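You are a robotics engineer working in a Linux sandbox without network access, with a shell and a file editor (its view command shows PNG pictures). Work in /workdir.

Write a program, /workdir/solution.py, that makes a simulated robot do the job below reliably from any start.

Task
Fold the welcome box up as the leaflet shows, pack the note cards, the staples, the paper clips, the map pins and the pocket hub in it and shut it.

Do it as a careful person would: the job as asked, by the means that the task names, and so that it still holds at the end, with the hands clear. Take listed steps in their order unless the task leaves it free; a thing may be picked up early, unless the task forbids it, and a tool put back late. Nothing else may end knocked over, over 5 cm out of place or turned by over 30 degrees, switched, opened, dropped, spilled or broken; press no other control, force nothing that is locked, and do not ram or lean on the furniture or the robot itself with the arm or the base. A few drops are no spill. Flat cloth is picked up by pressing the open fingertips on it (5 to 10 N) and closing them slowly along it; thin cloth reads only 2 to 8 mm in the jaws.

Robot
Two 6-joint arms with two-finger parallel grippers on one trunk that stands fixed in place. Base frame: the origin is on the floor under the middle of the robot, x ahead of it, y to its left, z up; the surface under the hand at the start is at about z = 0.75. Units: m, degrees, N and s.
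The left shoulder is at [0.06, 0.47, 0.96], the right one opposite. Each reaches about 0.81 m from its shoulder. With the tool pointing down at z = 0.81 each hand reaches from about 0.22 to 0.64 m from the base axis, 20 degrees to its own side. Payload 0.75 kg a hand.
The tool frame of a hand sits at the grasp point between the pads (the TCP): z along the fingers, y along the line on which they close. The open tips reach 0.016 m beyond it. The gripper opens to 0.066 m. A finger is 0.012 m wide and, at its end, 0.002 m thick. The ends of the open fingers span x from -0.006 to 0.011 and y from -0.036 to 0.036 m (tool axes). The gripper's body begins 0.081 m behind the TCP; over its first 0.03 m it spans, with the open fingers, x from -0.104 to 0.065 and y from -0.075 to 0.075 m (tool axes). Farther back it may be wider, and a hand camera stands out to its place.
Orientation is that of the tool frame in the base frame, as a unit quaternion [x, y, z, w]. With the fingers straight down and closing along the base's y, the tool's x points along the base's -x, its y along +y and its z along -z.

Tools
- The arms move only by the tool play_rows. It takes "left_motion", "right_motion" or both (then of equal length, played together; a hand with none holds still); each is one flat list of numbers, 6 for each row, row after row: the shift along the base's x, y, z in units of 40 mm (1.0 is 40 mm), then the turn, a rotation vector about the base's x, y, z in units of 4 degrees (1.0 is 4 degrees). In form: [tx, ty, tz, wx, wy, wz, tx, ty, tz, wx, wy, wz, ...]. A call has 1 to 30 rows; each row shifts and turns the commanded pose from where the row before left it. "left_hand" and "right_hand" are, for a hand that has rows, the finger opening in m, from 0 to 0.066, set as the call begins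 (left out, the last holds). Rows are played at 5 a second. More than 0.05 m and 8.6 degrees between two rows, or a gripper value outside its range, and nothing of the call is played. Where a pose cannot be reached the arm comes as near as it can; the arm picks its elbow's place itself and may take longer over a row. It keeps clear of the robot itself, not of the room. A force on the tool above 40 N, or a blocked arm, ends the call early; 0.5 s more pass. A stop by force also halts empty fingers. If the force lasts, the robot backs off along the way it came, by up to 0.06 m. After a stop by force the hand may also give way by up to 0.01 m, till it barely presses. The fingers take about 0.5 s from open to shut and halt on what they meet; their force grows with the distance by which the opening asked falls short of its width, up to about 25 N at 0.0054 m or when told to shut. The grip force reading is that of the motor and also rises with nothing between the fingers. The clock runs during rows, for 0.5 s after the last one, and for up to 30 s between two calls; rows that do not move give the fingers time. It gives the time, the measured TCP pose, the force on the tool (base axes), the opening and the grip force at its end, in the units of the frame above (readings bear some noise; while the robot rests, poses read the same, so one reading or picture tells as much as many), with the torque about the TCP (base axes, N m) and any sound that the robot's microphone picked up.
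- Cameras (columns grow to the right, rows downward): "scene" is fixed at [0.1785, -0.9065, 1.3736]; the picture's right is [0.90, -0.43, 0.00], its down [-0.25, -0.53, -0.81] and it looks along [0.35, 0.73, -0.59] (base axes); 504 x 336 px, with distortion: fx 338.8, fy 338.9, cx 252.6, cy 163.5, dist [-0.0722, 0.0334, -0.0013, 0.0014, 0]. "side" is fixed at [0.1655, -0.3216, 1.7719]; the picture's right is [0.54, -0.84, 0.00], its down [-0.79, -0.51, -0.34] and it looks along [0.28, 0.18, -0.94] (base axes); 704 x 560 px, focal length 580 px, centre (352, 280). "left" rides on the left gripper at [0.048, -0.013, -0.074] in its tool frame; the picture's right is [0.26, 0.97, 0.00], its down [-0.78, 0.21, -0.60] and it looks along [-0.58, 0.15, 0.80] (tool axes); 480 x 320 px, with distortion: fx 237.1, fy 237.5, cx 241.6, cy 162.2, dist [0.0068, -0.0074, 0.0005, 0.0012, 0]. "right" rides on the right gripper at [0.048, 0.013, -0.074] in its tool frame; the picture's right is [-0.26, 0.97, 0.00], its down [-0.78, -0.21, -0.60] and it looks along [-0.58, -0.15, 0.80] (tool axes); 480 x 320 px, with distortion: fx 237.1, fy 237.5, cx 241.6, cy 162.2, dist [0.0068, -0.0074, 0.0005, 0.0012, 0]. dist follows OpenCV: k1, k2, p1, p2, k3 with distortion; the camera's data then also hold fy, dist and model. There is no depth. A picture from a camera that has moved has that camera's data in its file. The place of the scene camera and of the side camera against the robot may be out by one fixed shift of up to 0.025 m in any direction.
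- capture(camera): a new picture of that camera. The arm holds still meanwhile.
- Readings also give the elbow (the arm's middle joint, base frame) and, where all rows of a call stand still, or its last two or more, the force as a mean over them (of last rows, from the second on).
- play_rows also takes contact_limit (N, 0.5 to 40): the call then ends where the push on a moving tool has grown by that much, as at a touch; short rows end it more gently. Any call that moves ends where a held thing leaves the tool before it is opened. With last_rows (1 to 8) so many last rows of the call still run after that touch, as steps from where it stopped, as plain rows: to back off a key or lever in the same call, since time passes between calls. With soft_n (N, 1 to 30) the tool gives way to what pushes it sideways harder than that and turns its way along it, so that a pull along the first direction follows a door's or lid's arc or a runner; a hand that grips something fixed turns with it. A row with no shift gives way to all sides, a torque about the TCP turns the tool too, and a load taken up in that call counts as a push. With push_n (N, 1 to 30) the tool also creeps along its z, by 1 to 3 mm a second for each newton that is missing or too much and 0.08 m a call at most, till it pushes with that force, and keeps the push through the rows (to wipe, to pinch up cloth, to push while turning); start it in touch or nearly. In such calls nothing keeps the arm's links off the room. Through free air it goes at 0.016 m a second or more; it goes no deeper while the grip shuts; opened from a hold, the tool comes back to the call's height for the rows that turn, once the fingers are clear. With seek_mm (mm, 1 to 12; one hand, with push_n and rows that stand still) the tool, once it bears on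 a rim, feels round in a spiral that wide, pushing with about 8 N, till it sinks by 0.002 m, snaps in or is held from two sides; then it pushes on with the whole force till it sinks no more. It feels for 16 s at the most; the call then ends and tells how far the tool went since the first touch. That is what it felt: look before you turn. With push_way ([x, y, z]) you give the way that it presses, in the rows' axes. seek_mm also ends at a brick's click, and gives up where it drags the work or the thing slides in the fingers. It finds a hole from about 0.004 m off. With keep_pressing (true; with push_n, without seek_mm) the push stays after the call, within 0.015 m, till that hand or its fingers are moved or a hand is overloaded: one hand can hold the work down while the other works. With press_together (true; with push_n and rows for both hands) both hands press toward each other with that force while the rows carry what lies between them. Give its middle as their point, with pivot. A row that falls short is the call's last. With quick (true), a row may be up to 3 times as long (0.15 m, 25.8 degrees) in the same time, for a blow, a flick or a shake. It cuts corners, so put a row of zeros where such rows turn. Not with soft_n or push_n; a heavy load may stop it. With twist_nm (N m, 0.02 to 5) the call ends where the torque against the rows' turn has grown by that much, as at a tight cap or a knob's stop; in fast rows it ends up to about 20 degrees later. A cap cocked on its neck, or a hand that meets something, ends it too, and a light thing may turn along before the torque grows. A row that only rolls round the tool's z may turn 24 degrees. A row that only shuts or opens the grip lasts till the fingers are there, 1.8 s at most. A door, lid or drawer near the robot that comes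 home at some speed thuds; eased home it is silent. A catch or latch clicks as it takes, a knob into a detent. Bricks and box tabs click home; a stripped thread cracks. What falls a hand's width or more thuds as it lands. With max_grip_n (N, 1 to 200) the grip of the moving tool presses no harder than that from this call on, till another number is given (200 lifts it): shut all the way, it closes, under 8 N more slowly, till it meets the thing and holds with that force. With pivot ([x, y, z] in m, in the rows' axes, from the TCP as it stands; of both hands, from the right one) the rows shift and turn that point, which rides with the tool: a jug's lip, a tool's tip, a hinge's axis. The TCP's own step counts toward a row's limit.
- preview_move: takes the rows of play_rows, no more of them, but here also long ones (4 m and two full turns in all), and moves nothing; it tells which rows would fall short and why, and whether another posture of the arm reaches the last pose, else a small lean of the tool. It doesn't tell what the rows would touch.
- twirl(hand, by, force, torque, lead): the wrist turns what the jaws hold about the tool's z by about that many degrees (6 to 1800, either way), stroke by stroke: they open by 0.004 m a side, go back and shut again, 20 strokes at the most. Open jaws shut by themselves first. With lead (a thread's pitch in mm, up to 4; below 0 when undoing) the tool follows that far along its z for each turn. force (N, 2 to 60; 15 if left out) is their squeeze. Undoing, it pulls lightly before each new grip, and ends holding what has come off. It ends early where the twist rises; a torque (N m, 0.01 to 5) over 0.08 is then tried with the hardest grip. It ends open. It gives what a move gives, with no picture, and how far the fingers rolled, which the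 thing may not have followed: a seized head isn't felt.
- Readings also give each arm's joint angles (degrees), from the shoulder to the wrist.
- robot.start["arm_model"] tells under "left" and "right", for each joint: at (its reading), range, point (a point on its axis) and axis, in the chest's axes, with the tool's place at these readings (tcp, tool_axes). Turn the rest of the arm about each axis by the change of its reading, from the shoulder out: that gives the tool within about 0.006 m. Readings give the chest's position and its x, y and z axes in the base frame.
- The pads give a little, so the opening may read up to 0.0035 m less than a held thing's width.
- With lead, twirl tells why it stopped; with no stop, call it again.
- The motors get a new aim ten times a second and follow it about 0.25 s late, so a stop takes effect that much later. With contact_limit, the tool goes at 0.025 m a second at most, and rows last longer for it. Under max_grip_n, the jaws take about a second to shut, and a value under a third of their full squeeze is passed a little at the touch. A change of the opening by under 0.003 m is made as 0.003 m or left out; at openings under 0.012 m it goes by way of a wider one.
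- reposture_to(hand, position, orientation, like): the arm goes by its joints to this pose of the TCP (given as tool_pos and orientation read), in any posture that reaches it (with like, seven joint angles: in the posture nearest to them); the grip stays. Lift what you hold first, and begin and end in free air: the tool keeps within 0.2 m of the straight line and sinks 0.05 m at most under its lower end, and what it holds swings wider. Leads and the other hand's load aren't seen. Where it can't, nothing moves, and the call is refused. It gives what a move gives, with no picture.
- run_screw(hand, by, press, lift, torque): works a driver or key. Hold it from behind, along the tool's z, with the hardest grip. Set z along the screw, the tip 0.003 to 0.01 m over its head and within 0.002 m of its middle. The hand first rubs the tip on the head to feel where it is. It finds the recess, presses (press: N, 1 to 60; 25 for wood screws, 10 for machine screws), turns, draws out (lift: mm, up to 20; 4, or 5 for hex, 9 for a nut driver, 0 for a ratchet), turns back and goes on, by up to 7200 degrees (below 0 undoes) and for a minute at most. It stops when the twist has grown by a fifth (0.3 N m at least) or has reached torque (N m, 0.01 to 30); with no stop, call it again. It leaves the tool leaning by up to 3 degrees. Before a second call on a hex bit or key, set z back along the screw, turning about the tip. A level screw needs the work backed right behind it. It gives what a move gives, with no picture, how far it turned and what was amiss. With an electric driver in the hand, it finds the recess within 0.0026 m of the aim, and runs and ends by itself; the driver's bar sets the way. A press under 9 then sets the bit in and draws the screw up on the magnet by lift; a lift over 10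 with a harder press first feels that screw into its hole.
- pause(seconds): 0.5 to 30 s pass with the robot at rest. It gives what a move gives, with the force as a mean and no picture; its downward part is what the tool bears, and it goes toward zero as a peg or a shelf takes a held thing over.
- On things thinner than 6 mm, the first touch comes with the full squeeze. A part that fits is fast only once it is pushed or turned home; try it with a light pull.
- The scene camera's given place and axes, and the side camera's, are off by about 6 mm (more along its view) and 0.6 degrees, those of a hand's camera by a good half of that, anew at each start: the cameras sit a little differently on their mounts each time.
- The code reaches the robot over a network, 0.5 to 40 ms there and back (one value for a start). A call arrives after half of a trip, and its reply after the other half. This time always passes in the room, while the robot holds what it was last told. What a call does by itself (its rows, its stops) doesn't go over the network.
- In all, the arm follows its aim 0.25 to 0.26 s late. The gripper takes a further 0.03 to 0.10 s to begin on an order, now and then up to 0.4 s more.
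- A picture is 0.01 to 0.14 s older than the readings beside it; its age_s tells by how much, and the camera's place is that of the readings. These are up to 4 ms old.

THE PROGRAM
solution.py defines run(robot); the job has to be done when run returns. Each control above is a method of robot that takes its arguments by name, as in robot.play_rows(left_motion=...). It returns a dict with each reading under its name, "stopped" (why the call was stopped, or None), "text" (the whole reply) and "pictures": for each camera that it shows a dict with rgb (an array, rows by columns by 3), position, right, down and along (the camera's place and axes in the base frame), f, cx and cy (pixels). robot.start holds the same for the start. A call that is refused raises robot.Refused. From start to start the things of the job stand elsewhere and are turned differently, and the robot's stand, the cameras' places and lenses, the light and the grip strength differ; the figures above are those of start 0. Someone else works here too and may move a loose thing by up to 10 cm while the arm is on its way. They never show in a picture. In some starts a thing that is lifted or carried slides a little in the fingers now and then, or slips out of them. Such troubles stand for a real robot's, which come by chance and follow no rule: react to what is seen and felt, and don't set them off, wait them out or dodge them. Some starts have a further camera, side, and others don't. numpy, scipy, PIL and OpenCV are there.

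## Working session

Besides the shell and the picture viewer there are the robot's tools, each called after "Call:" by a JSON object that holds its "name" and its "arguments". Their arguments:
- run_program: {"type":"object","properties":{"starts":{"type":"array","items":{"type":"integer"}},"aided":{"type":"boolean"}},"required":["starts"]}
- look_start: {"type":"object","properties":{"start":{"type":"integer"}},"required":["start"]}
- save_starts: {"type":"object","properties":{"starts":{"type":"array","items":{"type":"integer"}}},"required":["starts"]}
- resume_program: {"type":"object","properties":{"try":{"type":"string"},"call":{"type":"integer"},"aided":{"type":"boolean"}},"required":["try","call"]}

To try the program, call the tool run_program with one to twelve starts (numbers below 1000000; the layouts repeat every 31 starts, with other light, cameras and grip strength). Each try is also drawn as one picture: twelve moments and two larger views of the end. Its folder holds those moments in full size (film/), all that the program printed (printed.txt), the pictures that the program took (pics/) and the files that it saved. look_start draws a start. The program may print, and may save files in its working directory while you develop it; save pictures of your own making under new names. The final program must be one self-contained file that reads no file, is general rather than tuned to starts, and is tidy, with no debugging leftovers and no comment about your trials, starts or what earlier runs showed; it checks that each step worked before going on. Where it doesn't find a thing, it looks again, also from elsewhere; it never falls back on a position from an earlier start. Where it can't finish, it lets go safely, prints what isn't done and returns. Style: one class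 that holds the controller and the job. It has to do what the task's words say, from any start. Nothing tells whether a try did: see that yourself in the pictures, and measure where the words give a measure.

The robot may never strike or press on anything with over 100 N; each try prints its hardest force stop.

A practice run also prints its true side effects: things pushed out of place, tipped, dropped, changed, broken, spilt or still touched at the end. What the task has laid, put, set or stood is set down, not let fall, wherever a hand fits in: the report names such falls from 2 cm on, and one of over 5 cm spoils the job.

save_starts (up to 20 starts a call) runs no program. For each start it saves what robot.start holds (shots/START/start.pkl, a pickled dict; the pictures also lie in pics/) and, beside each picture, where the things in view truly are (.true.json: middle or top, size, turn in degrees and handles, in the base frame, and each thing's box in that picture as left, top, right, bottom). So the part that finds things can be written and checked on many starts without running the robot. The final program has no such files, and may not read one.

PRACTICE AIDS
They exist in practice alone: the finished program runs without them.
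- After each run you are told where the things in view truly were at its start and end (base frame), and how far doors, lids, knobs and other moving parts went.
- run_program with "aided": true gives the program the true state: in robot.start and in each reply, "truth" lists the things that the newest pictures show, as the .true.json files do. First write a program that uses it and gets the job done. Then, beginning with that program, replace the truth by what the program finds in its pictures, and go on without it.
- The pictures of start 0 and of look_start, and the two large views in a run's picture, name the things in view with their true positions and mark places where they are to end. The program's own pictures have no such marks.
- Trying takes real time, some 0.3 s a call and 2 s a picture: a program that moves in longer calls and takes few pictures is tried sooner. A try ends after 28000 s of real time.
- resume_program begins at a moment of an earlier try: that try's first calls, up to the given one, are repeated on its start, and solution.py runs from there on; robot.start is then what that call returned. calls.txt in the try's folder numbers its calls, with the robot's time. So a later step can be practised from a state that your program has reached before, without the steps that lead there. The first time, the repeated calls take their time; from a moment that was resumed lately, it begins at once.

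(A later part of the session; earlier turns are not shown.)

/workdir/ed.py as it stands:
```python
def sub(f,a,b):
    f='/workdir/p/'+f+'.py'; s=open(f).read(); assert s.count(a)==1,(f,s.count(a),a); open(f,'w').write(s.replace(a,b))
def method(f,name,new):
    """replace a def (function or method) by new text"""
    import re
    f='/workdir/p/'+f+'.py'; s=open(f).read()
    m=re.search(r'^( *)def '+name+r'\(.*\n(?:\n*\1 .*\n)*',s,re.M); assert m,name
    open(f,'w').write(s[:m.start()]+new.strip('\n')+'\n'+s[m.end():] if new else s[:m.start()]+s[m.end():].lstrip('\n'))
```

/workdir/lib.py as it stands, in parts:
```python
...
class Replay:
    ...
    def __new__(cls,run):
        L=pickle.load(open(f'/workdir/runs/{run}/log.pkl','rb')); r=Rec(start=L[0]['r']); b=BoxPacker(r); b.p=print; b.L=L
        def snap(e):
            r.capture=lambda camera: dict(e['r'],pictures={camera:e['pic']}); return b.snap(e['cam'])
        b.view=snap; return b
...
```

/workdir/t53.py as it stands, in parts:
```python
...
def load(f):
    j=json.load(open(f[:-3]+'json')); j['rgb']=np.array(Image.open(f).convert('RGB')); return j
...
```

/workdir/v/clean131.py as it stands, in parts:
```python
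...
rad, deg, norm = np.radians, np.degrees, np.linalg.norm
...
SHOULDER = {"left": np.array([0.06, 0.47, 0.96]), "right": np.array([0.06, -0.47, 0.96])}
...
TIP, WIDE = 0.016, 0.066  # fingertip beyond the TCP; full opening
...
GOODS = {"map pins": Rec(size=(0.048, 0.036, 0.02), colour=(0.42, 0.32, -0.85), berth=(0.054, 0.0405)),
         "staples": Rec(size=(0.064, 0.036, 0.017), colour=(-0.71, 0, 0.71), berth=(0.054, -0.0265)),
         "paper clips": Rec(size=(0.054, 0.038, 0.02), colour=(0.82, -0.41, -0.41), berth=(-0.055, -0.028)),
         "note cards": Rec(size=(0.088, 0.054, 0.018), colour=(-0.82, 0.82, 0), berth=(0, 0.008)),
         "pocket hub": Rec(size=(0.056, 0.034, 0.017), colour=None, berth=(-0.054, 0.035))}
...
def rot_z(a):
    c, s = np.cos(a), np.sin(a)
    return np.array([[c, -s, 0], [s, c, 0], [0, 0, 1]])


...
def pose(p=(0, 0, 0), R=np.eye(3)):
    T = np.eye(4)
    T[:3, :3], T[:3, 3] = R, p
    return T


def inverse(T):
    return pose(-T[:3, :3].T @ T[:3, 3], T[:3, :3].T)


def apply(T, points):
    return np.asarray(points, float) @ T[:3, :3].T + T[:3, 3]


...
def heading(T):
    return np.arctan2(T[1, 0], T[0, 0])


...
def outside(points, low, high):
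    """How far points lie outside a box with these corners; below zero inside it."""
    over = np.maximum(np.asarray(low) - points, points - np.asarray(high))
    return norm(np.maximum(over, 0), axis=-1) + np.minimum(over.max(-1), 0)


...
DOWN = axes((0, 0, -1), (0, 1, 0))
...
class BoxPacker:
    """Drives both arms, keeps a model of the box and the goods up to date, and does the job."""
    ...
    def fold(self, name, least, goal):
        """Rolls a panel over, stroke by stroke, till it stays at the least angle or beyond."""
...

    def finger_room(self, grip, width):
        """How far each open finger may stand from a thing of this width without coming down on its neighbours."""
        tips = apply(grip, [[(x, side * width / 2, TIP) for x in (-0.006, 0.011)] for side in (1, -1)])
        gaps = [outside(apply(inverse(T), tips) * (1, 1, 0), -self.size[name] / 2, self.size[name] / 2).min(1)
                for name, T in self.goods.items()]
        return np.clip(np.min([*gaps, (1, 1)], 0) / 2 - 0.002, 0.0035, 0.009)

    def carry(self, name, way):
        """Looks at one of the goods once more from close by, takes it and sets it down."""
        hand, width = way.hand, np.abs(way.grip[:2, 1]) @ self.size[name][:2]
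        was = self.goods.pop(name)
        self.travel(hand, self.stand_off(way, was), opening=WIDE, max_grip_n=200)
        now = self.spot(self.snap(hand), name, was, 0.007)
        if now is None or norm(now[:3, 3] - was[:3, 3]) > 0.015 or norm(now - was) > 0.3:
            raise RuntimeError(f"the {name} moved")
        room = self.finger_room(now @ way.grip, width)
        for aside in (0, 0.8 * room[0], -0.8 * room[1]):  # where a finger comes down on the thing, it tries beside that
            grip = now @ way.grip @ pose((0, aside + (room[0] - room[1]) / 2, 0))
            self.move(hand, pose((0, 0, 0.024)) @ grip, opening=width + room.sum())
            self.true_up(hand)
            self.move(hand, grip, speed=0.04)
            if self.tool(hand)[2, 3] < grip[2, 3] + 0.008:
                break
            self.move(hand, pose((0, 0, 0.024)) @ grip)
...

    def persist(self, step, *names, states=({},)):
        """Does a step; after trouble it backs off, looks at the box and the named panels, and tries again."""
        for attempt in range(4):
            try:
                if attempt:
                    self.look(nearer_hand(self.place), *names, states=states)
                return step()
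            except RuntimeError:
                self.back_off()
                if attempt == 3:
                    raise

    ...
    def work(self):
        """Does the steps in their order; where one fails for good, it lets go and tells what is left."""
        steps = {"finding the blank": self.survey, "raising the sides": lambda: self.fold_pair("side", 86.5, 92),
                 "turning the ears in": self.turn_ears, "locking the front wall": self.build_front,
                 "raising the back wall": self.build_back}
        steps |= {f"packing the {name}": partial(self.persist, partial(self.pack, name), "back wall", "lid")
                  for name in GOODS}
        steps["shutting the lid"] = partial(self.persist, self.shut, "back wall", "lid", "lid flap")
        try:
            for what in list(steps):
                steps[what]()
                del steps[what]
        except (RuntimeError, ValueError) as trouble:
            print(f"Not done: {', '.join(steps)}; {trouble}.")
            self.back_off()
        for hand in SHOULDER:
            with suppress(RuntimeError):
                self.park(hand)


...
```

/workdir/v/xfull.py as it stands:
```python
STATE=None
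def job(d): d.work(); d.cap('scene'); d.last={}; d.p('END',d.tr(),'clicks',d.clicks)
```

```bash
cd /workdir && ./mk && cat > t62.py <<'E'
from lib import *
import glob,collections
err=collections.defaultdict(list)
for d in sorted(glob.glob('runs/133_*')+glob.glob('runs/128_*')+glob.glob('runs/125_*')+glob.glob('runs/123_*')):
    S=pickle.load(open(d+'/states.pkl','rb')); done=set()
    for k,s in S.items():
        for n,T in s['goods'].items():
            if n not in done and n not in s['set_down'] and n in s['truth'] and n!=s.get('now'):
                done.add(n); e=norm(T[:2,3]-apply(s['gauge'],s['truth'][n]['centre'])[:2]); err[n].append(round(e*1000))
                if e>.015: print(d,k,n,round(e*1000))
for n in err: print(n,sorted(err[n]))
E
python3 t62.py; cp v/clean131.py solution.py; python3 - <<'E'
import re
s=open('/workdir/p/4job.py').read()+open('/workdir/p/2arm.py').read()
for n in ('stroke','roll','play'):
    m=re.search(r'^( *)def '+n+r'\(.*\n(?:\n*\1 .*\n)*',s,re.M); print(m.group())
E
python3 t39.py 133_start330 right 423 431 | cut -c1-170
```

```text
runs/123_start174 883 note cards 21
runs/123_start204 767 pocket hub 181
runs/125_start249 857 note cards 23
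runs/125_start265 943 pocket hub 89
runs/133_start340 884 note cards 16
paper clips [1, 1, 1, 1, 1, 1, 1, 1, 1, 1, 1, 1, 1, 1, 2, 2, 2, 2, 2, 2, 2, 2, 2, 2, 2, 2, 2, 2, 2, 2, 3, 3, 3, 3, 3, 3, 3, 3, 3, 4, 4, 4, 4, 5]
note cards [0, 1, 1, 1, 1, 1, 1, 1, 1, 1, 2, 2, 2, 2, 2, 2, 2, 2, 2, 2, 2, 2, 2, 3, 3, 3, 3, 3, 3, 3, 3, 4, 4, 4, 4, 4, 4, 5, 12, 16, 21, 23]
pocket hub [1, 1, 1, 1, 2, 2, 2, 2, 2, 2, 2, 2, 2, 2, 2, 2, 3, 3, 3, 3, 3, 3, 3, 3, 3, 3, 4, 4, 4, 4, 4, 4, 5, 5, 5, 5, 5, 5, 5, 6, 6, 89, 181]
staples [1, 1, 1, 1, 1, 1, 2, 2, 2, 2, 2, 2, 2, 2, 2, 3, 4, 5]
    def stroke(self, way, angle, length, goal):
        """One finger pins the card inside the crease; the other takes the panel by its edge and rolls it over."""
        hand, fresh, slides, reach = way.hand, angle < 8, angle > 52, length * np.cos(rad(angle))
        deepest = length * (1.1 if length > 0.044 else 0.95)
        pin = min(deepest, WIDE - reach - 0.009) if slides else min(0.019, WIDE - reach - 0.0045)
        span = min(WIDE, pin + max(0, reach) + 0.009)
        most = deg(np.arcsin(min(0.766, 0.73 * length / pin))) if slides else min(50, goal - angle - 7)
        bite = jaw_gap(length, pin, angle, 0)
        least = min(jaw_gap(length, pin, goal, most) - 0.001, length - 0.004)
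        load = 17 if slides else 21

        def stance(opening, tilt, z=0.0):
            return self.stance(way, pin + 0.002 * fresh, opening, tilt, z)

        def on_table(opening, tilt, gap=-0.003, z=0.0):
            return self.stance(way, opening - reach - gap, opening, tilt, z + max(0, -BOARD - opening * rad(tilt)))

        def roll():
            down, extra, usual = load, 0, np.clip(self.reading[hand + "_ft_force"][2], load, load + 3)
            for shares in np.split(np.linspace(0, 1, 25) ** 0.85, (5, 10, 14, 18, 22)):
                tilts = most * np.minimum(1, shares / (0.6 if slides else 1))
                stiff = fresh and tilts[0] < 30  # a fresh crease resists most as it gives, and more when hurried
                span, grip = self.opening(hand), dict(max_grip_n=11 - tilts[-1] / 10 if length > 0.05 else 12 if stiff else 10)
                if tilts[0]:
                    down = np.clip(down + 0.8 * (usual + extra - self.reading[hand + "_ft_force"][2]), 12, load)
                extra = 3 * (stiff and length < 0.05)
                if slides:  # it tilts before it shuts, so that the finger pushes high up on the panel
                    bend = np.interp(shares[-1], (0, 0.6, 1), (min(84, angle + 12), min(goal, most + 80), goal))
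                    asked = max(least, jaw_gap(length, pin, bend, tilts[-1]) - 0.0015)
                    grip = dict(opening=asked, max_grip_n=18 if shares[-1] < 1 else 200)
                spans = np.linspace(span, asked + 0.002 if slides else span - 0.002, len(tilts))
                self.move(hand, *map(stance, spans, tilts), spin=5 if stiff else 30,
                          force=(0, 0, -down - extra) - way.frame[:3, 0] * (5 if stiff else 0 if slides else tilts[-1] / 20), **grip)
                self.note(hand, f"tilt {tilts[-1]:.0f}")
                if fresh and self.reading[hand + "_grasp_force"] < 1.5 and self.opening(hand) < length - 0.002:
                    return  # the edge has slipped off the finger
            self.wait(7)

        if fresh:  # the jaws are to bite just as the outer fingertip leaves the table
            self.travel(hand, on_table(span, -4.2, 0.004, 0.025), 0.8, opening=span, max_grip_n=200)
            self.move(hand, on_table(span, -4.2, 0.004, 0.005), speed=0.06)
            self.move(hand, on_table(span, -4.2, 0.004, -0.001), on_table(span, -4.2), speed=0.012)
            self.press(hand, load + 2)
            self.move(hand, *map(on_table, np.linspace(span, bite, 4)[1:], (-3.4, -2.2, -1)), opening=max(least, bite - 0.02), max_grip_n=10)
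        else:
            self.travel(hand, stance(span, 0, 0.012 + length * np.sin(rad(angle))), 0.8, opening=span, max_grip_n=200)
            self.move(hand, stance(span, 0, 0.004), speed=0.06)
            self.move(hand, stance(span, 0), speed=0.02)
            self.press(hand, load + 1)
            if not slides:
                self.move(hand, stance(bite, 0), speed=0.007, opening=max(least, bite - 0.02), max_grip_n=10)
        self.await_jaws(hand)
        self.note(hand, f"closed pin {pin:.3f}")
        with suppress(Trouble):  # a stop only ends the stroke early
            roll()
        x, _, z = way.frame[:3, :3].T @ self.aim(hand)[:3, 2]
        self.stay(hand, force=0.5 * self.arm[hand].force)
        for tilts in np.split(deg(abs(np.arctan2(x, -z))) * np.r_[1, np.linspace(1, 0, 9)], (2, 4, 6)):
            span = min(WIDE, self.opening(hand) + 0.006 / np.sin(rad(tilts[-1] + 1)))
            self.move(hand, *[stance(span, t) for t in tilts], spin=40, opening=span, max_grip_n=200, force=(0, 0, -7))
        self.let_go(hand, 0.055)

        def roll():
            down, extra, usual = load, 0, np.clip(self.reading[hand + "_ft_force"][2], load, load + 3)
            for shares in np.split(np.linspace(0, 1, 25) ** 0.85, (5, 10, 14, 18, 22)):
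                tilts = most * np.minimum(1, shares / (0.6 if slides else 1))
                stiff = fresh and tilts[0] < 30  # a fresh crease resists most as it gives, and more when hurried
                span, grip = self.opening(hand), dict(max_grip_n=11 - tilts[-1] / 10 if length > 0.05 else 12 if stiff else 10)
                if tilts[0]:
                    down = np.clip(down + 0.8 * (usual + extra - self.reading[hand + "_ft_force"][2]), 12, load)
                extra = 3 * (stiff and length < 0.05)
                if slides:  # it tilts before it shuts, so that the finger pushes high up on the panel
                    bend = np.interp(shares[-1], (0, 0.6, 1), (min(84, angle + 12), min(goal, most + 80), goal))
                    asked = max(least, jaw_gap(length, pin, bend, tilts[-1]) - 0.0015)
                    grip = dict(opening=asked, max_grip_n=18 if shares[-1] < 1 else 200)
                spans = np.linspace(span, asked + 0.002 if slides else span - 0.002, len(tilts))
                self.move(hand, *map(stance, spans, tilts), spin=5 if stiff else 30,
                          force=(0, 0, -down - extra) - way.frame[:3, 0] * (5 if stiff else 0 if slides else tilts[-1] / 20), **grip)
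                self.note(hand, f"tilt {tilts[-1]:.0f}")
                if fresh and self.reading[hand + "_grasp_force"] < 1.5 and self.opening(hand) < length - 0.002:
                    return  # the edge has slipped off the finger
            self.wait(7)

    def play(self, hand, path, opening=None, force=None, **options):
        """Plays joint angles as rows, allowing for sag and friction; force is what the fingertips are to exert."""
        arm = self.arm[hand]
        before = arm.force
        if force is not None:
            arm.force = np.array(force, float)
        if not before.any():
            arm.lag = np.zeros(6)
        if opening is not None:
            options[hand + "_hand"] = arm.opening = float(np.clip(opening, 0, WIDE))
        commands = [arm.command]
        for i, q in enumerate(path):
            frames = link_frames(hand, q)
            weight = weight_torques(frames)
            force = before + (arm.force - before) * min(1, (i + 1) / min(3, len(path)))
            push = joint_torques(frames, 5, apply(frames[5], (0, 0, TIP)), force)
            step = (q - arm.q) / rad(0.15)
            arm.slack = np.clip(step, -0.5, 0.5) if arm.force[2] < -4 else np.clip(arm.slack + step, -1, 1)
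            lead = (STICK + STICK_LOAD * abs(weight - 1.4 * push)) * arm.slack + GIVE * push - SAG * weight
            for goal in in_rows(arm.command, [self.command_for(hand, q + arm.lag + rad(lead))], 0.24, 42):
                commands.append(goal)
                arm.q, arm.command = q, goal
        while len(commands) > 1:
            reply = self.call("play_rows", **{hand + "_motion": as_rows(commands[:31])}, **options)
            options.pop(hand + "_hand", None)
            done = int(re.search(r"row (\d+)", reply["stopped"])[1]) if "left the tool" in str(reply["stopped"]) else 30
            for _ in range(4):
                if "left the tool" in str(reply["stopped"]):  # a panel gave way: both arms take up their loads again
                    back = {hand: commands[done], OTHER[hand]: self.arm[OTHER[hand]].command}
                    reply = self.call("play_rows", **{h + "_motion": as_rows([blend(self.holding(h), T, s / 3) for s in range(4)])
                                                      for h, T in back.items()})
            if reply["stopped"] or any("out of reach" in key for key in reply):
                self.settle()
                raise Trouble(f"the {hand} arm stopped: {reply['stopped'] or 'a row fell short'}")
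            commands = commands[done:]
        if norm((self.tool(hand) - self.aim(hand))[:3, 3]) > 0.03 and norm(self.reading[hand + "_ft_force"]) > 15:
            self.settle()
            raise Trouble(f"something is in the {hand} hand's way")

423 play stroke [ 0.391 -0.109  0.773] [-1.  2. -0.] [0. 1. 1.] 0.0659 0.1 None
424 play stroke [ 0.391 -0.115  0.769] [-1.  3.  1.] [ 5.  5. -3.] 0.0659 0.1 None
425 play press [ 0.391 -0.115  0.769] [-0.  2.  0.] [-1. -0.  9.] 0.0659 0.0 None
426 play press [ 0.391 -0.115  0.768] [-0.  3. -0.] [-1. -2. 23.] 0.0651 0.1 None
427 play stroke [ 0.391 -0.113  0.768] [-1.  3.  0.] [ 3.  4. 22.] 0.0588 8.5 None
428 play await_jaws [ 0.391 -0.113  0.768] [-1.  3.  0.] [ 3.  3. 25.] 0.0588 9.2 None
429 play roll [ 0.385 -0.119  0.772] [-6.  2. -1.] [-0. -1.  5.] 0.0581 0.1 stopped in row 12 (right hand): the forc
430 play stroke [ 0.385 -0.119  0.772] [ 0. -0. -0.] [-2. -0.  4.] 0.0581 0.0 None
431 play stroke [ 0.388 -0.117  0.772] [-4. -2.  0.] [-7. -4. 11.] 0.0659 0.0 None
```

```bash
cd /workdir && ./mk && python3 - <<'E'
from lib import *
import glob
S=pickle.load(open('runs/133_start330/states.pkl','rb'))
s=S[1002]; print({n[-4:]:(T[:3,3].round(3),round(deg(heading(T)))) for n,T in s['goods'].items()}, s['size'])
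for d in sorted(glob.glob('runs/133_*')):
    C=pickle.load(open(d+'/calls.pkl','rb')); o=[]
    for i,c in enumerate(C[:-3]):
        if c['control']=='capture' and C[i+1]['where'][-1][0]=='carry':
            h=min(SHOULDER,key=lambda h:-abs(C[i+1][h]['op']-c[h]['op'])); j=next(k for k in range(i,len(C)) if C[k]['where'][-1][0]=='await_jaws'); o.append((round(C[i+1][h]['op']*1000),round(C[j][h]['op']*1000)))
    print(d[-3:],o)
for d in sorted(glob.glob('runs/1[123]?_*')):
    try: C=pickle.load(open(d+'/calls.pkl','rb'))
    except Exception: continue
    if d<'runs/115': continue
    for c in C:
        if c['stop'] and 'limit' in c['stop']: print(d[5:],c['n'],'/'.join(w[0] for w in c['where']),c['stop'][11:18],re.search(r'at (\d+) N',c['stop'])[1])
E
cp v/clean131.py solution.py; python3 - <<'E'
import pickle
C=pickle.load(open('/workdir/runs/133_start330/calls.pkl','rb')); print(C[428]['stop'])
E
```

```text
{'lips': (array([0.505, 0.156, 0.754]), -18), ' hub': (array([0.592, 0.119, 0.754]), -23), 'pins': (array([ 0.343, -0.098,  0.753]), 78), 'ards': (array([0.413, 0.15 , 0.754]), -108), 'ples': (array([ 0.354, -0.04 ,  0.753]), -101)} {'map pins': array([0.048, 0.036, 0.02 ]), 'staples': array([0.064, 0.036, 0.017]), 'paper clips': array([0.054, 0.038, 0.02 ]), 'note cards': array([0.088, 0.054, 0.018]), 'pocket hub': array([0.056, 0.034, 0.017])}
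310 [(43, 0), (43, 35), (43, 35), (44, 40), (60, 54), (41, 33)]
312 [(43, 35), (43, 35), (44, 40), (61, 54), (41, 35)]
315 [(43, 35), (43, 35), (45, 37), (60, 55), (41, 33)]
316 [(43, 35), (43, 35), (44, 40), (61, 54), (41, 34)]
317 [(43, 35), (43, 35), (44, 40), (60, 54), (41, 35)]
318 [(42, 37), (42, 37), (61, 54), (45, 38), (60, 55), (41, 34)]
330 [(43, 35), (43, 35), (44, 21), (27, 21), (61, 54), (41, 35)]
331 [(43, 35), (43, 0), (43, 35), (44, 40), (61, 54), (41, 33)]
340 [(44, 35), (43, 0), (43, 35), (45, 37), (61, 54), (41, 34)]
115_start77 130 fold_pair/fold/stroke row 2 ( 40
115_start89 133 arrange/shift_box/shift_box row 7 ( 46
115_start89 146 arrange/shift_box/shift_box row 5 ( 46
115_start89 159 arrange/shift_box/shift_box row 6 ( 45
115_start89 172 arrange/shift_box/shift_box row 5 ( 45
119_start132 173 fold/stroke/roll row 3 ( 41
121_start139 217 fold/stroke/roll row 2 ( 40
121_start139 268 fold/stroke/roll row 1 ( 40
122_start177 329 fold/stroke/roll row 2 ( 40
123_start210 802 build_back/raise_back/travel row 4 ( 40
125_start262 397 fold/stroke/roll row 4 ( 44
128_start286 498 fold/stroke/roll row 10  44
128_start303 305 fold/stroke/roll row 1 ( 40
133_start330 429 fold/stroke/roll row 12  79
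stopped in row 12 (right hand): the force on the tool passed its limit at 79 N (the readings are from after the stop); the commanded pose is now the measured one
```

```bash
cd /workdir && python3 - <<'E'
from ed import *
method('7pack','finger_room','''
    def finger_room(self, name, grip, width):
        """How far each open finger may stand from one of the goods without coming down on the others."""
        tips = apply(grip, [[(x, side * width / 2, TIP) for x in (-0.006, 0.011)] for side in (1, -1)])
        gaps = [outside(apply(inverse(T), tips) * (1, 1, 0), -self.size[other] / 2, self.size[other] / 2).min(1)
                for other, T in self.goods.items() if other != name]
        return np.clip(np.min([*gaps, (1, 1)], 0) / 2 - 0.002, 0.0035, 0.009)
''')
sub('7pack',"self.finger_room(now @ way.grip, width)","self.finger_room(name, now @ way.grip, width)")
E
for d in 310 331 340; do grep -B2 -A5 "TROUBLE" runs/133_start$d/out.txt | grep -v " look " | cut -c1-90; echo; done; ./mk; python3 - <<'E'
from lib import *
for d,n,name in ((310,781,'map pins'),(331,951,'staples'),(340,861,'staples')):
    L=pickle.load(open(f'runs/133_start{d}/log.pkl','rb'))
    print(d,[(e['tag'],e['truth'][name]['centre'],round(e['truth'][name]['yaw'])) for e in L if n-6<int(e['tag'])<n+12 and name in e['fresh']])
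E
python3 t39.py 133_start331 left 947 951 | cut -c1-150; grep -n "def raise_front" -A12 p/5front.py
```

```text
carry left -6 [-29.   0.]
777 spot mp 0.84 0.6 -0.1 -0.3 
781 TROUBLE the map pins slipped pack/pack/carry
790 spot mp 0.84 0.9 0.8 0.7 
carry left -7 [-29.   0.]

carry left -2 [10.  0.]
947 spot s 0.73 -1.9 0.4 -0.2 
951 TROUBLE the staples slipped pack/pack/carry
958 spot s 0.42 False 
960 spot s 0.06 False 
962 spot s 0.72 -2.2 2.7 0.8 
964 spot s 0.74 -2.2 1.7 0.8 

carry left -2 [0. 0.]
857 spot s 0.73 -1.3 0.9 0.3 
861 TROUBLE the staples slipped pack/pack/carry
868 spot s 0.59 11.6 11.1 -0.7 
870 spot s 0.77 -1.2 1.5 -0.7 
carry left -3 [0. 0.]
873 spot s 0.75 -2.0 0.8 -0.7 

310 [('777', [0.544, 0.094, 0.764], 174), ('786', [0.509, 0.091, 0.764], 174), ('788', [0.509, 0.091, 0.764], 174), ('790', [0.509, 0.091, 0.764], 174)]
331 [('947', [0.472, 0.127, 0.762], -179), ('956', [0.547, 0.106, 0.762], -180), ('958', [0.547, 0.106, 0.762], -180), ('960', [0.547, 0.106, 0.762], -180), ('962', [0.547, 0.106, 0.762], -180)]
340 [('857', [0.448, 0.331, 0.762], 35), ('866', [0.402, 0.293, 0.762], 36), ('868', [0.402, 0.293, 0.762], 36), ('870', [0.402, 0.293, 0.762], 36)]
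947 capt snap [0.444 0.129 0.84 ] [-0. -0. -1.] [-1. -1.  2.] 0.0659 0.0 None
948 play carry [0.472 0.128 0.799] [-1. -0. -0.] [-3.  3.  1.] 0.043 0.0 None
949 play carry [0.473 0.129 0.775] [1. 1. 0.] [-0.  0.  0.] 0.043 0.2 None
950 play carry [0.472 0.131 0.773] [-1.  3. -2.] [-2.  1.  2.] 0.0 9.9 None
951 play await_jaws [0.472 0.131 0.773] [-1.  3. -2.] [-1. -0.  1.] 0.0 10.0 None
17:    def raise_front(self):
18-        """Bends the inner wall up; one finger goes under it and lifts it, with the front wall, on an arc."""
19-        if self.angle["front wall"] < 8:
20-            self.fold("wall top", 14, 31)
21-        walls, top = rad(np.linspace(0, 80, 9)), self.angle["wall top"]
22-        height, lever = np.interp(top, (14, 30), (0.005, 0.01)), np.interp(top, (20, 50), (0.03, 0.016))
23-        steps = [(0.114, 0.04, 42, 0.05), (0.109, height, 42, 0.05), (0.05 + lever, 0.005, 44, 0.05)]
24-        for wall in walls:
25-            x, _, z = rot_y(-wall) @ ((0.048, 0, 0) + rot_y(-rad(top + 14)) @ (lever, 0, -BOARD / 2))
26-            steps.append((x, z, 50, 0.05))
27-        way = self.arrange(lambda: self.straddle_way("front wall", steps, (0, 35, -35), {"front wall": 80, "wall top": 55}, MIDDLE_HOLDS))
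28-        hand = way.hand
29-        self.hold_down(way.hold, 19)
```

```bash
cd /workdir && cat > p/x.py <<'E'
STATE=('133_start330',419)
def job(d):
    d.verbose=True; d.fold("wall top",14,31)
E
./mk
```

```text
(no output)
```

Call:
{"name": "resume_program", "arguments": {"try": "133_start330", "call": 419, "aided": true}}

```text
start 330: the program ran to its end; ended at 971 s after 28 calls; force stops 0; side effects: none; picture: runs/134_start330/film.png
truly, at the start (base frame, m): welcome box middle [0.481, -0.191, 0.751], turned 179.0 degrees; note cards middle [0.42, 0.151, 0.763], turned 70.0 degrees; welcome box inside top [0.481, -0.193, 0.753], turned 179.0 degrees; staples middle [0.489, 0.092, 0.762], turned 155.0 degrees; paper clips middle [0.512, 0.154, 0.764], turned 160.0 degrees; map pins middle [0.577, 0.051, 0.764], turned 153.0 degrees; pocket hub middle [0.601, 0.115, 0.762], turned 159.0 degrees; welcome box right side middle [0.356, -0.188, 0.751], turned to 0.0 degrees (shut 90.0, open 0.0); welcome box right front ear middle [0.359, -0.081, 0.751], turned to -0.0 degrees (shut 90.0, open 0.0); welcome box right back ear middle [0.354, -0.293, 0.751], turned to 0.0 degrees (shut 90.0, open 0.0); welcome box front wall middle [0.484, -0.085, 0.751], turned to -0.0 degrees (shut 90.0, open 0.0); welcome box wall top middle [0.485, -0.058, 0.751], turned to -0.0 degrees (shut 90.0, open 0.0); welcome box inner wall middle [0.485, -0.031, 0.751], turned to -0.0 degrees (shut 90.0, open 0.0); welcome box back wall middle [0.479, -0.297, 0.751], turned to -0.0 degrees (shut 90.0, open 0.0); welcome box right lid wing middle [0.361, -0.398, 0.751], turned to 0.0 degrees (shut 90.0, open 0.0); goods tray middle [0.51, 0.113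, 0.754], turned 67.0 degrees
truly, at the end (base frame, m): welcome box middle [0.397, -0.27, 0.752], turned 179.0 degrees; note cards middle [0.42, 0.151, 0.763], turned 70.0 degrees; welcome box inside top [0.397, -0.272, 0.753], turned 179.0 degrees; staples middle [0.489, 0.092, 0.762], turned 155.0 degrees; paper clips middle [0.512, 0.154, 0.764], turned 160.0 degrees; map pins middle [0.577, 0.051, 0.764], turned 153.0 degrees; pocket hub middle [0.601, 0.115, 0.762], turned 159.0 degrees; welcome box left front ear middle [0.47, -0.191, 0.775], turned to 87.0 degrees (shut 90.0, open 0.0); welcome box right front ear middle [0.326, -0.19, 0.775], turned to 86.8 degrees (shut 90.0, open 0.0); welcome box left side middle [0.498, -0.271, 0.776], turned to 91.6 degrees (shut 90.0, open 0.0); welcome box front wall middle [0.398, -0.164, 0.752], turned to -0.0 degrees (shut 90.0, open 0.0); welcome box inner wall middle [0.399, -0.111, 0.76], turned to -1.1 degrees (shut 90.0, open 0.0); welcome box right side middle [0.296, -0.269, 0.776], turned to 90.1 degrees (shut 90.0, open 0.0); welcome box wall top middle [0.399, -0.137, 0.753], turned to 17.5 degrees (shut 90.0, open 0.0); welcome box left back ear middle [0.47, -0.348, 0.775], turned to 91.2 degrees (shut 90.0, open 0.0); welcome box right back ear middle [0.322, -0.347, 0.775], turned to 91.3 degrees (shut 90.0, open 0.0)
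truly, parts that move: welcome box right side turns from 90 (shut) to 0 (open) degrees: 0 at the start, 0 to 150.9 on the way, 90.1 at the end; welcome box right front ear turns from 90 (shut) to 0 (open) degrees: -0 at the start, -45.4 to 147.8 on the way, 86.8 at the end; welcome box right back ear turns from 90 (shut) to 0 (open) degrees: 0 at the start, -45.4 to 154.2 on the way, 91.3 at the end; welcome box front wall turns from 90 (shut) to 0 (open) degrees: -0 at the start, -4.9 to 0.2 on the way, -0 at the end; welcome box wall top turns from 90 (shut) to 0 (open) degrees: -0 at the start, -0.1 to 37.9 on the way, 17.5 at the end; welcome box inner wall turns from 90 (shut) to 0 (open) degrees: -0 at the start, -1.1 to 14.8 on the way, -1.1 at the end; welcome box back wall turns from 90 (shut) to 0 (open) degrees: -0 at the start, -1.1 to 0.2 on the way, 0 at the end; welcome box right lid wing turns from 90 (shut) to 0 (open) degrees: 0 at the start, 0 to 0.1 on the way, 0.1 at the end
```

```bash
cd /workdir && cut -c1-120 runs/134_start330/out.txt; cp v/clean131.py solution.py
```

```text
430 closed pin 0.008 e 1 -3 0 F -2 -1 25 op 58.5 8 @ 0.397 -0.263 179  wt=2
431 tilt 10 e 2 -1 0 F -3 -10 20 op 57.7 8 @ 0.399 -0.267 180  wt=8 iw=7
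432 tilt 20 e 2 0 0 F -2 -8 23 op 57.3 6 @ 0.4 -0.268 181  wt=14 iw=13
433 tilt 27 e 2 0 0 F 0 -6 25 op 56.6 9 @ 0.4 -0.268 181  wt=20 iw=15
434 tilt 34 e 2 0 0 F 5 -4 29 op 55.9 6 @ 0.4 -0.268 181  wt=27
435 tilt 41 e 2 -2 0 F 2 -1 22 op 52.2 6 @ 0.4 -0.268 181  wt=33
436 tilt 46 e 2 -4 1 F 2 -3 26 op 51.8 5 @ 0.4 -0.268 181  wt=37
445 face r vague 68 0.83 err 0.4 -0.8 0.3 ls-3 @ 0.397 -0.27 179  wt=18 iw=-1
447 look l  66 0.76 err 1.0 0.7 0.6 ls-3 @ 0.397 -0.27 179 
wall top hold 53 set 15.9 score -3
real 86 cpu 4 sim 971.1 calls 447
```

```bash
cd /workdir && python3 - <<'E'
from ed import *
sub('8run',"def persist(self, step, *names, states=({},)):","def persist(self, step, *names, states=({},), attempts=4):")
sub('8run',"for attempt in range(4):","for attempt in range(attempts):")
sub('8run',"if attempt == 3:","if attempt == attempts - 1:")
sub('8run','partial(self.pack, name), "back wall", "lid")','partial(self.pack, name), "back wall", "lid", attempts=6)')
E
cp v/xfull.py p/x.py && ./mk && python3 - <<'E'
from lib import *
import solution as S
for run,k,name,T in (('128_start254',868,'map pins',pose((.4235,.376,.754),rot_z(rad(-99)))),('133_start330',1002,'paper clips',None)):
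    b=S.BoxPacker.__new__(S.BoxPacker); b.__dict__.update(pickle.load(open(f'runs/{run}/states.pkl','rb'))[k]); b.size={n:np.array(g.size) for n,g in GOODS.items()}
    if T is not None: b.goods[name]=T
    print(name,b.finger_room(name,b.goods[name]@pose((0,0,.02),DOWN),b.size[name][1]))
E
./fin && cp solution.py v/clean135.py && cp -r p v/p135 && diff v/clean131.py solution.py | grep -c '^[<>]'
```

```text
map pins [0.009  0.0035]
paper clips [0.009 0.009]
1931 lines; >120: 0 >140: 0
18
```

Call:
{"name": "run_program", "arguments": {"starts": [341,343,346,347,348,349,371,361,362,352,360,358], "aided": false}}

```text
start 341: the program ran to its end; ended at 1892 s after 920 calls; force stops 0; side effects: none; picture: runs/135_start341/film.png
truly, at the start (base frame, m): welcome box middle [0.347, -0.19, 0.751], turned 152.0 degrees; note cards middle [0.362, 0.132, 0.763], turned 91.0 degrees; welcome box inside top [0.346, -0.191, 0.753], turned 152.0 degrees; staples middle [0.447, 0.101, 0.762], turned 176.0 degrees; paper clips middle [0.447, 0.167, 0.764], turned -179.0 degrees; map pins middle [0.544, 0.094, 0.764], turned 174.0 degrees; pocket hub middle [0.544, 0.162, 0.762], turned -180.0 degrees; welcome box front wall middle [0.396, -0.096, 0.751], turned to -0.0 degrees (shut 90.0, open 0.0); welcome box wall top middle [0.409, -0.072, 0.751], turned to -0.0 degrees (shut 90.0, open 0.0); welcome box right side middle [0.236, -0.131, 0.751], turned to 0.0 degrees (shut 90.0, open 0.0); welcome box right front ear middle [0.286, -0.036, 0.751], turned to -0.0 degrees (shut 90.0, open 0.0); welcome box inner wall middle [0.422, -0.048, 0.751], turned to -0.0 degrees (shut 90.0, open 0.0); goods tray middle [0.46, 0.128, 0.754], turned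 88.0 degrees; welcome box back wall middle [0.297, -0.283, 0.751], turned to -0.0 degrees (shut 90.0, open 0.0); welcome box left side middle [0.458, -0.249, 0.751], turned to 0.0 degrees (shut 90.0, open 0.0); welcome box left front ear middle [0.508, -0.154, 0.751], turned to -0.0 degrees (shut 90.0, open 0.0)
truly, at the end (base frame, m): welcome box middle [0.392, -0.067, 0.751], turned -169.0 degrees; note cards middle [0.393, -0.076, 0.762], turned 100.0 degrees; welcome box inside top [0.392, -0.068, 0.753], turned -169.0 degrees; staples middle [0.33, -0.051, 0.761], turned 101.0 degrees; paper clips middle [0.439, -0.03, 0.763], turned 99.0 degrees; map pins middle [0.347, -0.118, 0.763], turned 100.0 degrees; pocket hub middle [0.453, -0.093, 0.761], turned 101.0 degrees; welcome box right back ear middle [0.335, -0.158, 0.775], turned to 90.9 degrees (shut 90.0, open 0.0); welcome box back wall middle [0.408, -0.148, 0.776], turned to 87.5 degrees (shut 90.0, open 0.0); welcome box left back ear middle [0.48, -0.129, 0.775], turned to 90.8 degrees (shut 90.0, open 0.0); welcome box right lid wing middle [0.3, -0.089, 0.782], turned to 97.9 degrees (shut 90.0, open 0.0); welcome box right side middle [0.293, -0.087, 0.776], turned to 91.6 degrees (shut 90.0, open 0.0); goods tray middle [0.462, 0.121, 0.754], turned 88.0 degrees; welcome box lid middle [0.393, -0.074, 0.8], turned to 92.2 degrees (shut 90.0, open 0.0); box leaflet middle [0.717, -0.398, 0.883], turned -94.0 degrees; welcome box left lid wing middle [0.485, -0.052, 0.782], turned to 97.4 degrees (shut 90.0, open 0.0)
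truly, parts that move: welcome box front wall turns from 90 (shut) to 0 (open) degrees: -0 at the start, -2.2 to 90.9 on the way, 89.4 at the end; welcome box wall top turns from 90 (shut) to 0 (open) degrees: -0 at the start, -0 to 98.8 on the way, 93.5 at the end; welcome box right side turns from 90 (shut) to 0 (open) degrees: 0 at the start, 0 to 154.1 on the way, 91.6 at the end; welcome box right front ear turns from 90 (shut) to 0 (open) degrees: -0 at the start, -57 to 145.8 on the way, 89.6 at the end; welcome box inner wall turns from 90 (shut) to 0 (open) degrees: -0 at the start, -1.1 to 109.3 on the way, 85.6 at the end; welcome box back wall turns from 90 (shut) to 0 (open) degrees: -0 at the start, -1.1 to 90.6 on the way, 87.5 at the end; welcome box left side turns from 90 (shut) to 0 (open) degrees: 0 at the start, 0 to 151.4 on the way, 90.6 at the end; welcome box left front ear turns from 90 (shut) to 0 (open) degrees: -0 at the start, -47.4 to 148.1 on the way, 89.6 at the end

start 343: the program ran to its end; ended at 2154 s after 1046 calls; force stops 1, the hardest at 40 N; side effects: none; picture: runs/135_start343/film.png
truly, at the start (base frame, m): welcome box middle [0.461, -0.253, 0.751], turned 168.0 degrees; note cards middle [0.412, 0.079, 0.763], turned 119.0 degrees; welcome box inside top [0.461, -0.254, 0.753], turned 168.0 degrees; staples middle [0.502, 0.091, 0.762], turned -156.0 degrees; paper clips middle [0.472, 0.15, 0.764], turned -151.0 degrees; map pins middle [0.591, 0.129, 0.764], turned -158.0 degrees; pocket hub middle [0.56, 0.19, 0.762], turned -152.0 degrees; welcome box right front ear middle [0.361, -0.121, 0.751], turned to -0.0 degrees (shut 90.0, open 0.0); welcome box right side middle [0.338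, -0.226, 0.751], turned to 0.0 degrees (shut 90.0, open 0.0); welcome box front wall middle [0.484, -0.149, 0.751], turned to -0.0 degrees (shut 90.0, open 0.0); welcome box wall top middle [0.489, -0.122, 0.751], turned to -0.0 degrees (shut 90.0, open 0.0); welcome box inner wall middle [0.495, -0.096, 0.751], turned to -0.0 degrees (shut 90.0, open 0.0); goods tray middle [0.501, 0.121, 0.754], turned 116.0 degrees; welcome box right back ear middle [0.316, -0.328, 0.751], turned to 0.0 degrees (shut 90.0, open 0.0); welcome box back wall middle [0.438, -0.356, 0.751], turned to -0.0 degrees (shut 90.0, open 0.0); welcome box left front ear middle [0.607, -0.174, 0.751], turned to -0.0 degrees (shut 90.0, open 0.0)
truly, at the end (base frame, m): welcome box middle [0.332, -0.109, 0.751], turned -177.0 degrees; note cards middle [0.331, -0.119, 0.762], turned 94.0 degrees; welcome box inside top [0.332, -0.111, 0.753], turned -177.0 degrees; staples middle [0.275, -0.084, 0.761], turned 90.0 degrees; paper clips middle [0.381, -0.078, 0.763], turned -89.0 degrees; map pins middle [0.279, -0.157, 0.763], turned 91.0 degrees; pocket hub middle [0.39, -0.146, 0.761], turned 93.0 degrees; welcome box back wall middle [0.336, -0.192, 0.776], turned to 87.5 degrees (shut 90.0, open 0.0); welcome box right back ear middle [0.262, -0.191, 0.775], turned to 90.7 degrees (shut 90.0, open 0.0); welcome box left back ear middle [0.409, -0.184, 0.775], turned to 90.5 degrees (shut 90.0, open 0.0); welcome box lid middle [0.332, -0.117, 0.799], turned to 93.0 degrees (shut 90.0, open 0.0); welcome box right lid wing middle [0.237, -0.118, 0.78], turned to 96.2 degrees (shut 90.0, open 0.0); welcome box left lid wing middle [0.427, -0.109, 0.781], turned to 97.1 degrees (shut 90.0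, open 0.0); welcome box right side middle [0.231, -0.114, 0.776], turned to 91.6 degrees (shut 90.0, open 0.0); welcome box left side middle [0.433, -0.105, 0.776], turned to 91.6 degrees (shut 90.0, open 0.0); goods tray middle [0.497, 0.127, 0.754], turned 113.0 degrees
truly, parts that move: welcome box right front ear turns from 90 (shut) to 0 (open) degrees: -0 at the start, -73.6 to 147.5 on the way, 89.6 at the end; welcome box right side turns from 90 (shut) to 0 (open) degrees: 0 at the start, 0 to 161 on the way, 91.6 at the end; welcome box front wall turns from 90 (shut) to 0 (open) degrees: -0 at the start, -4.4 to 90.9 on the way, 89.4 at the end; welcome box wall top turns from 90 (shut) to 0 (open) degrees: -0 at the start, -0.1 to 98.7 on the way, 92.3 at the end; welcome box inner wall turns from 90 (shut) to 0 (open) degrees: -0 at the start, -1 to 110.2 on the way, 86.8 at the end; welcome box right back ear turns from 90 (shut) to 0 (open) degrees: 0 at the start, -74 to 154.9 on the way, 90.7 at the end; welcome box back wall turns from 90 (shut) to 0 (open) degrees: -0 at the start, -1.1 to 90.6 on the way, 87.5 at the end; welcome box left front ear turns from 90 (shut) to 0 (open) degrees: -0 at the start, -63.4 to 148.5 on the way, 89.6 at the end

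start 346: the program ran to its end; ended at 1932 s after 941 calls; force stops 0; side effects: none; picture: runs/135_start346/film.png
truly, at the start (base frame, m): welcome box middle [0.359, -0.212, 0.751], turned 160.0 degrees; note cards middle [0.52, 0.068, 0.763], turned -124.0 degrees; welcome box inside top [0.359, -0.213, 0.753], turned 160.0 degrees; staples middle [0.468, 0.143, 0.762], turned -39.0 degrees; paper clips middle [0.43, 0.089, 0.764], turned -34.0 degrees; map pins middle [0.394, 0.205, 0.764], turned -41.0 degrees; pocket hub middle [0.354, 0.15, 0.762], turned -35.0 degrees; welcome box front wall middle [0.396, -0.112, 0.751], turned to -0.0 degrees (shut 90.0, open 0.0); welcome box right front ear middle [0.278, -0.068, 0.751], turned to -0.0 degrees (shut 90.0, open 0.0); welcome box wall top middle [0.405, -0.087, 0.751], turned to -0.0 degrees (shut 90.0, open 0.0); welcome box right side middle [0.241, -0.168, 0.751], turned to 0.0 degrees (shut 90.0, open 0.0); welcome box inner wall middle [0.414, -0.061, 0.751], turned to -0.0 degrees (shut 90.0, open 0.0); goods tray middle [0.442, 0.128, 0.754], turned -127.0 degrees; welcome box back wall middle [0.323, -0.311, 0.751], turned to -0.0 degrees (shut 90.0, open 0.0); welcome box right back ear middle [0.205, -0.267, 0.751], turned to 0.0 degrees (shut 90.0, open 0.0); welcome box left front ear middle [0.514, -0.154, 0.751], turned to -0.0 degrees (shut 90.0, open 0.0)
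truly, at the end (base frame, m): welcome box middle [0.343, -0.079, 0.751], turned -179.0 degrees; note cards middle [0.341, -0.088, 0.762], turned -90.0 degrees; welcome box inside top [0.343, -0.08, 0.753], turned -179.0 degrees; staples middle [0.285, -0.056, 0.761], turned -89.0 degrees; paper clips middle [0.397, -0.053, 0.763], turned -88.0 degrees; map pins middle [0.288, -0.119, 0.763], turned 92.0 degrees; pocket hub middle [0.398, -0.114, 0.761], turned 91.0 degrees; welcome box back wall middle [0.345, -0.161, 0.776], turned to 87.4 degrees (shut 90.0, open 0.0); welcome box right back ear middle [0.271, -0.159, 0.775], turned to 89.5 degrees (shut 90.0, open 0.0); welcome box left back ear middle [0.419, -0.156, 0.775], turned to 89.5 degrees (shut 90.0, open 0.0); welcome box lid middle [0.343, -0.086, 0.799], turned to 93.2 degrees (shut 90.0, open 0.0); goods tray middle [0.444, 0.129, 0.754], turned -127.0 degrees; box leaflet middle [0.686, -0.291, 0.883], turned -86.0 degrees; welcome box right lid wing middle [0.248, -0.085, 0.78], turned to 96.3 degrees (shut 90.0, open 0.0); welcome box right side middle [0.242, -0.081, 0.776], turned to 91.4 degrees (shut 90.0, open 0.0); welcome box left lid wing middle [0.438, -0.081, 0.78], turned to 95.7 degrees (shut 90.0, open 0.0)
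truly, parts that move: welcome box front wall turns from 90 (shut) to 0 (open) degrees: -0 at the start, -2.8 to 90.8 on the way, 89.4 at the end; welcome box right front ear turns from 90 (shut) to 0 (open) degrees: -0 at the start, -43.5 to 147.9 on the way, 89.6 at the end; welcome box wall top turns from 90 (shut) to 0 (open) degrees: -0 at the start, -0.1 to 98.5 on the way, 92.1 at the end; welcome box right side turns from 90 (shut) to 0 (open) degrees: 0 at the start, 0 to 150.3 on the way, 91.4 at the end; welcome box inner wall turns from 90 (shut) to 0 (open) degrees: -0 at the start, -1 to 111.6 on the way, 87.1 at the end; welcome box back wall turns from 90 (shut) to 0 (open) degrees: -0 at the start, -0.8 to 90.6 on the way, 87.4 at the end; welcome box right back ear turns from 90 (shut) to 0 (open) degrees: 0 at the start, -43.5 to 154.3 on the way, 89.5 at the end; welcome box left front ear turns from 90 (shut) to 0 (open) degrees: -0 at the start, -65.7 to 147.3 on the way, 89.6 at the end

start 347: the program ran to its end; ended at 1933 s after 934 calls; force stops 0; side effects: none; picture: runs/135_start347/film.png
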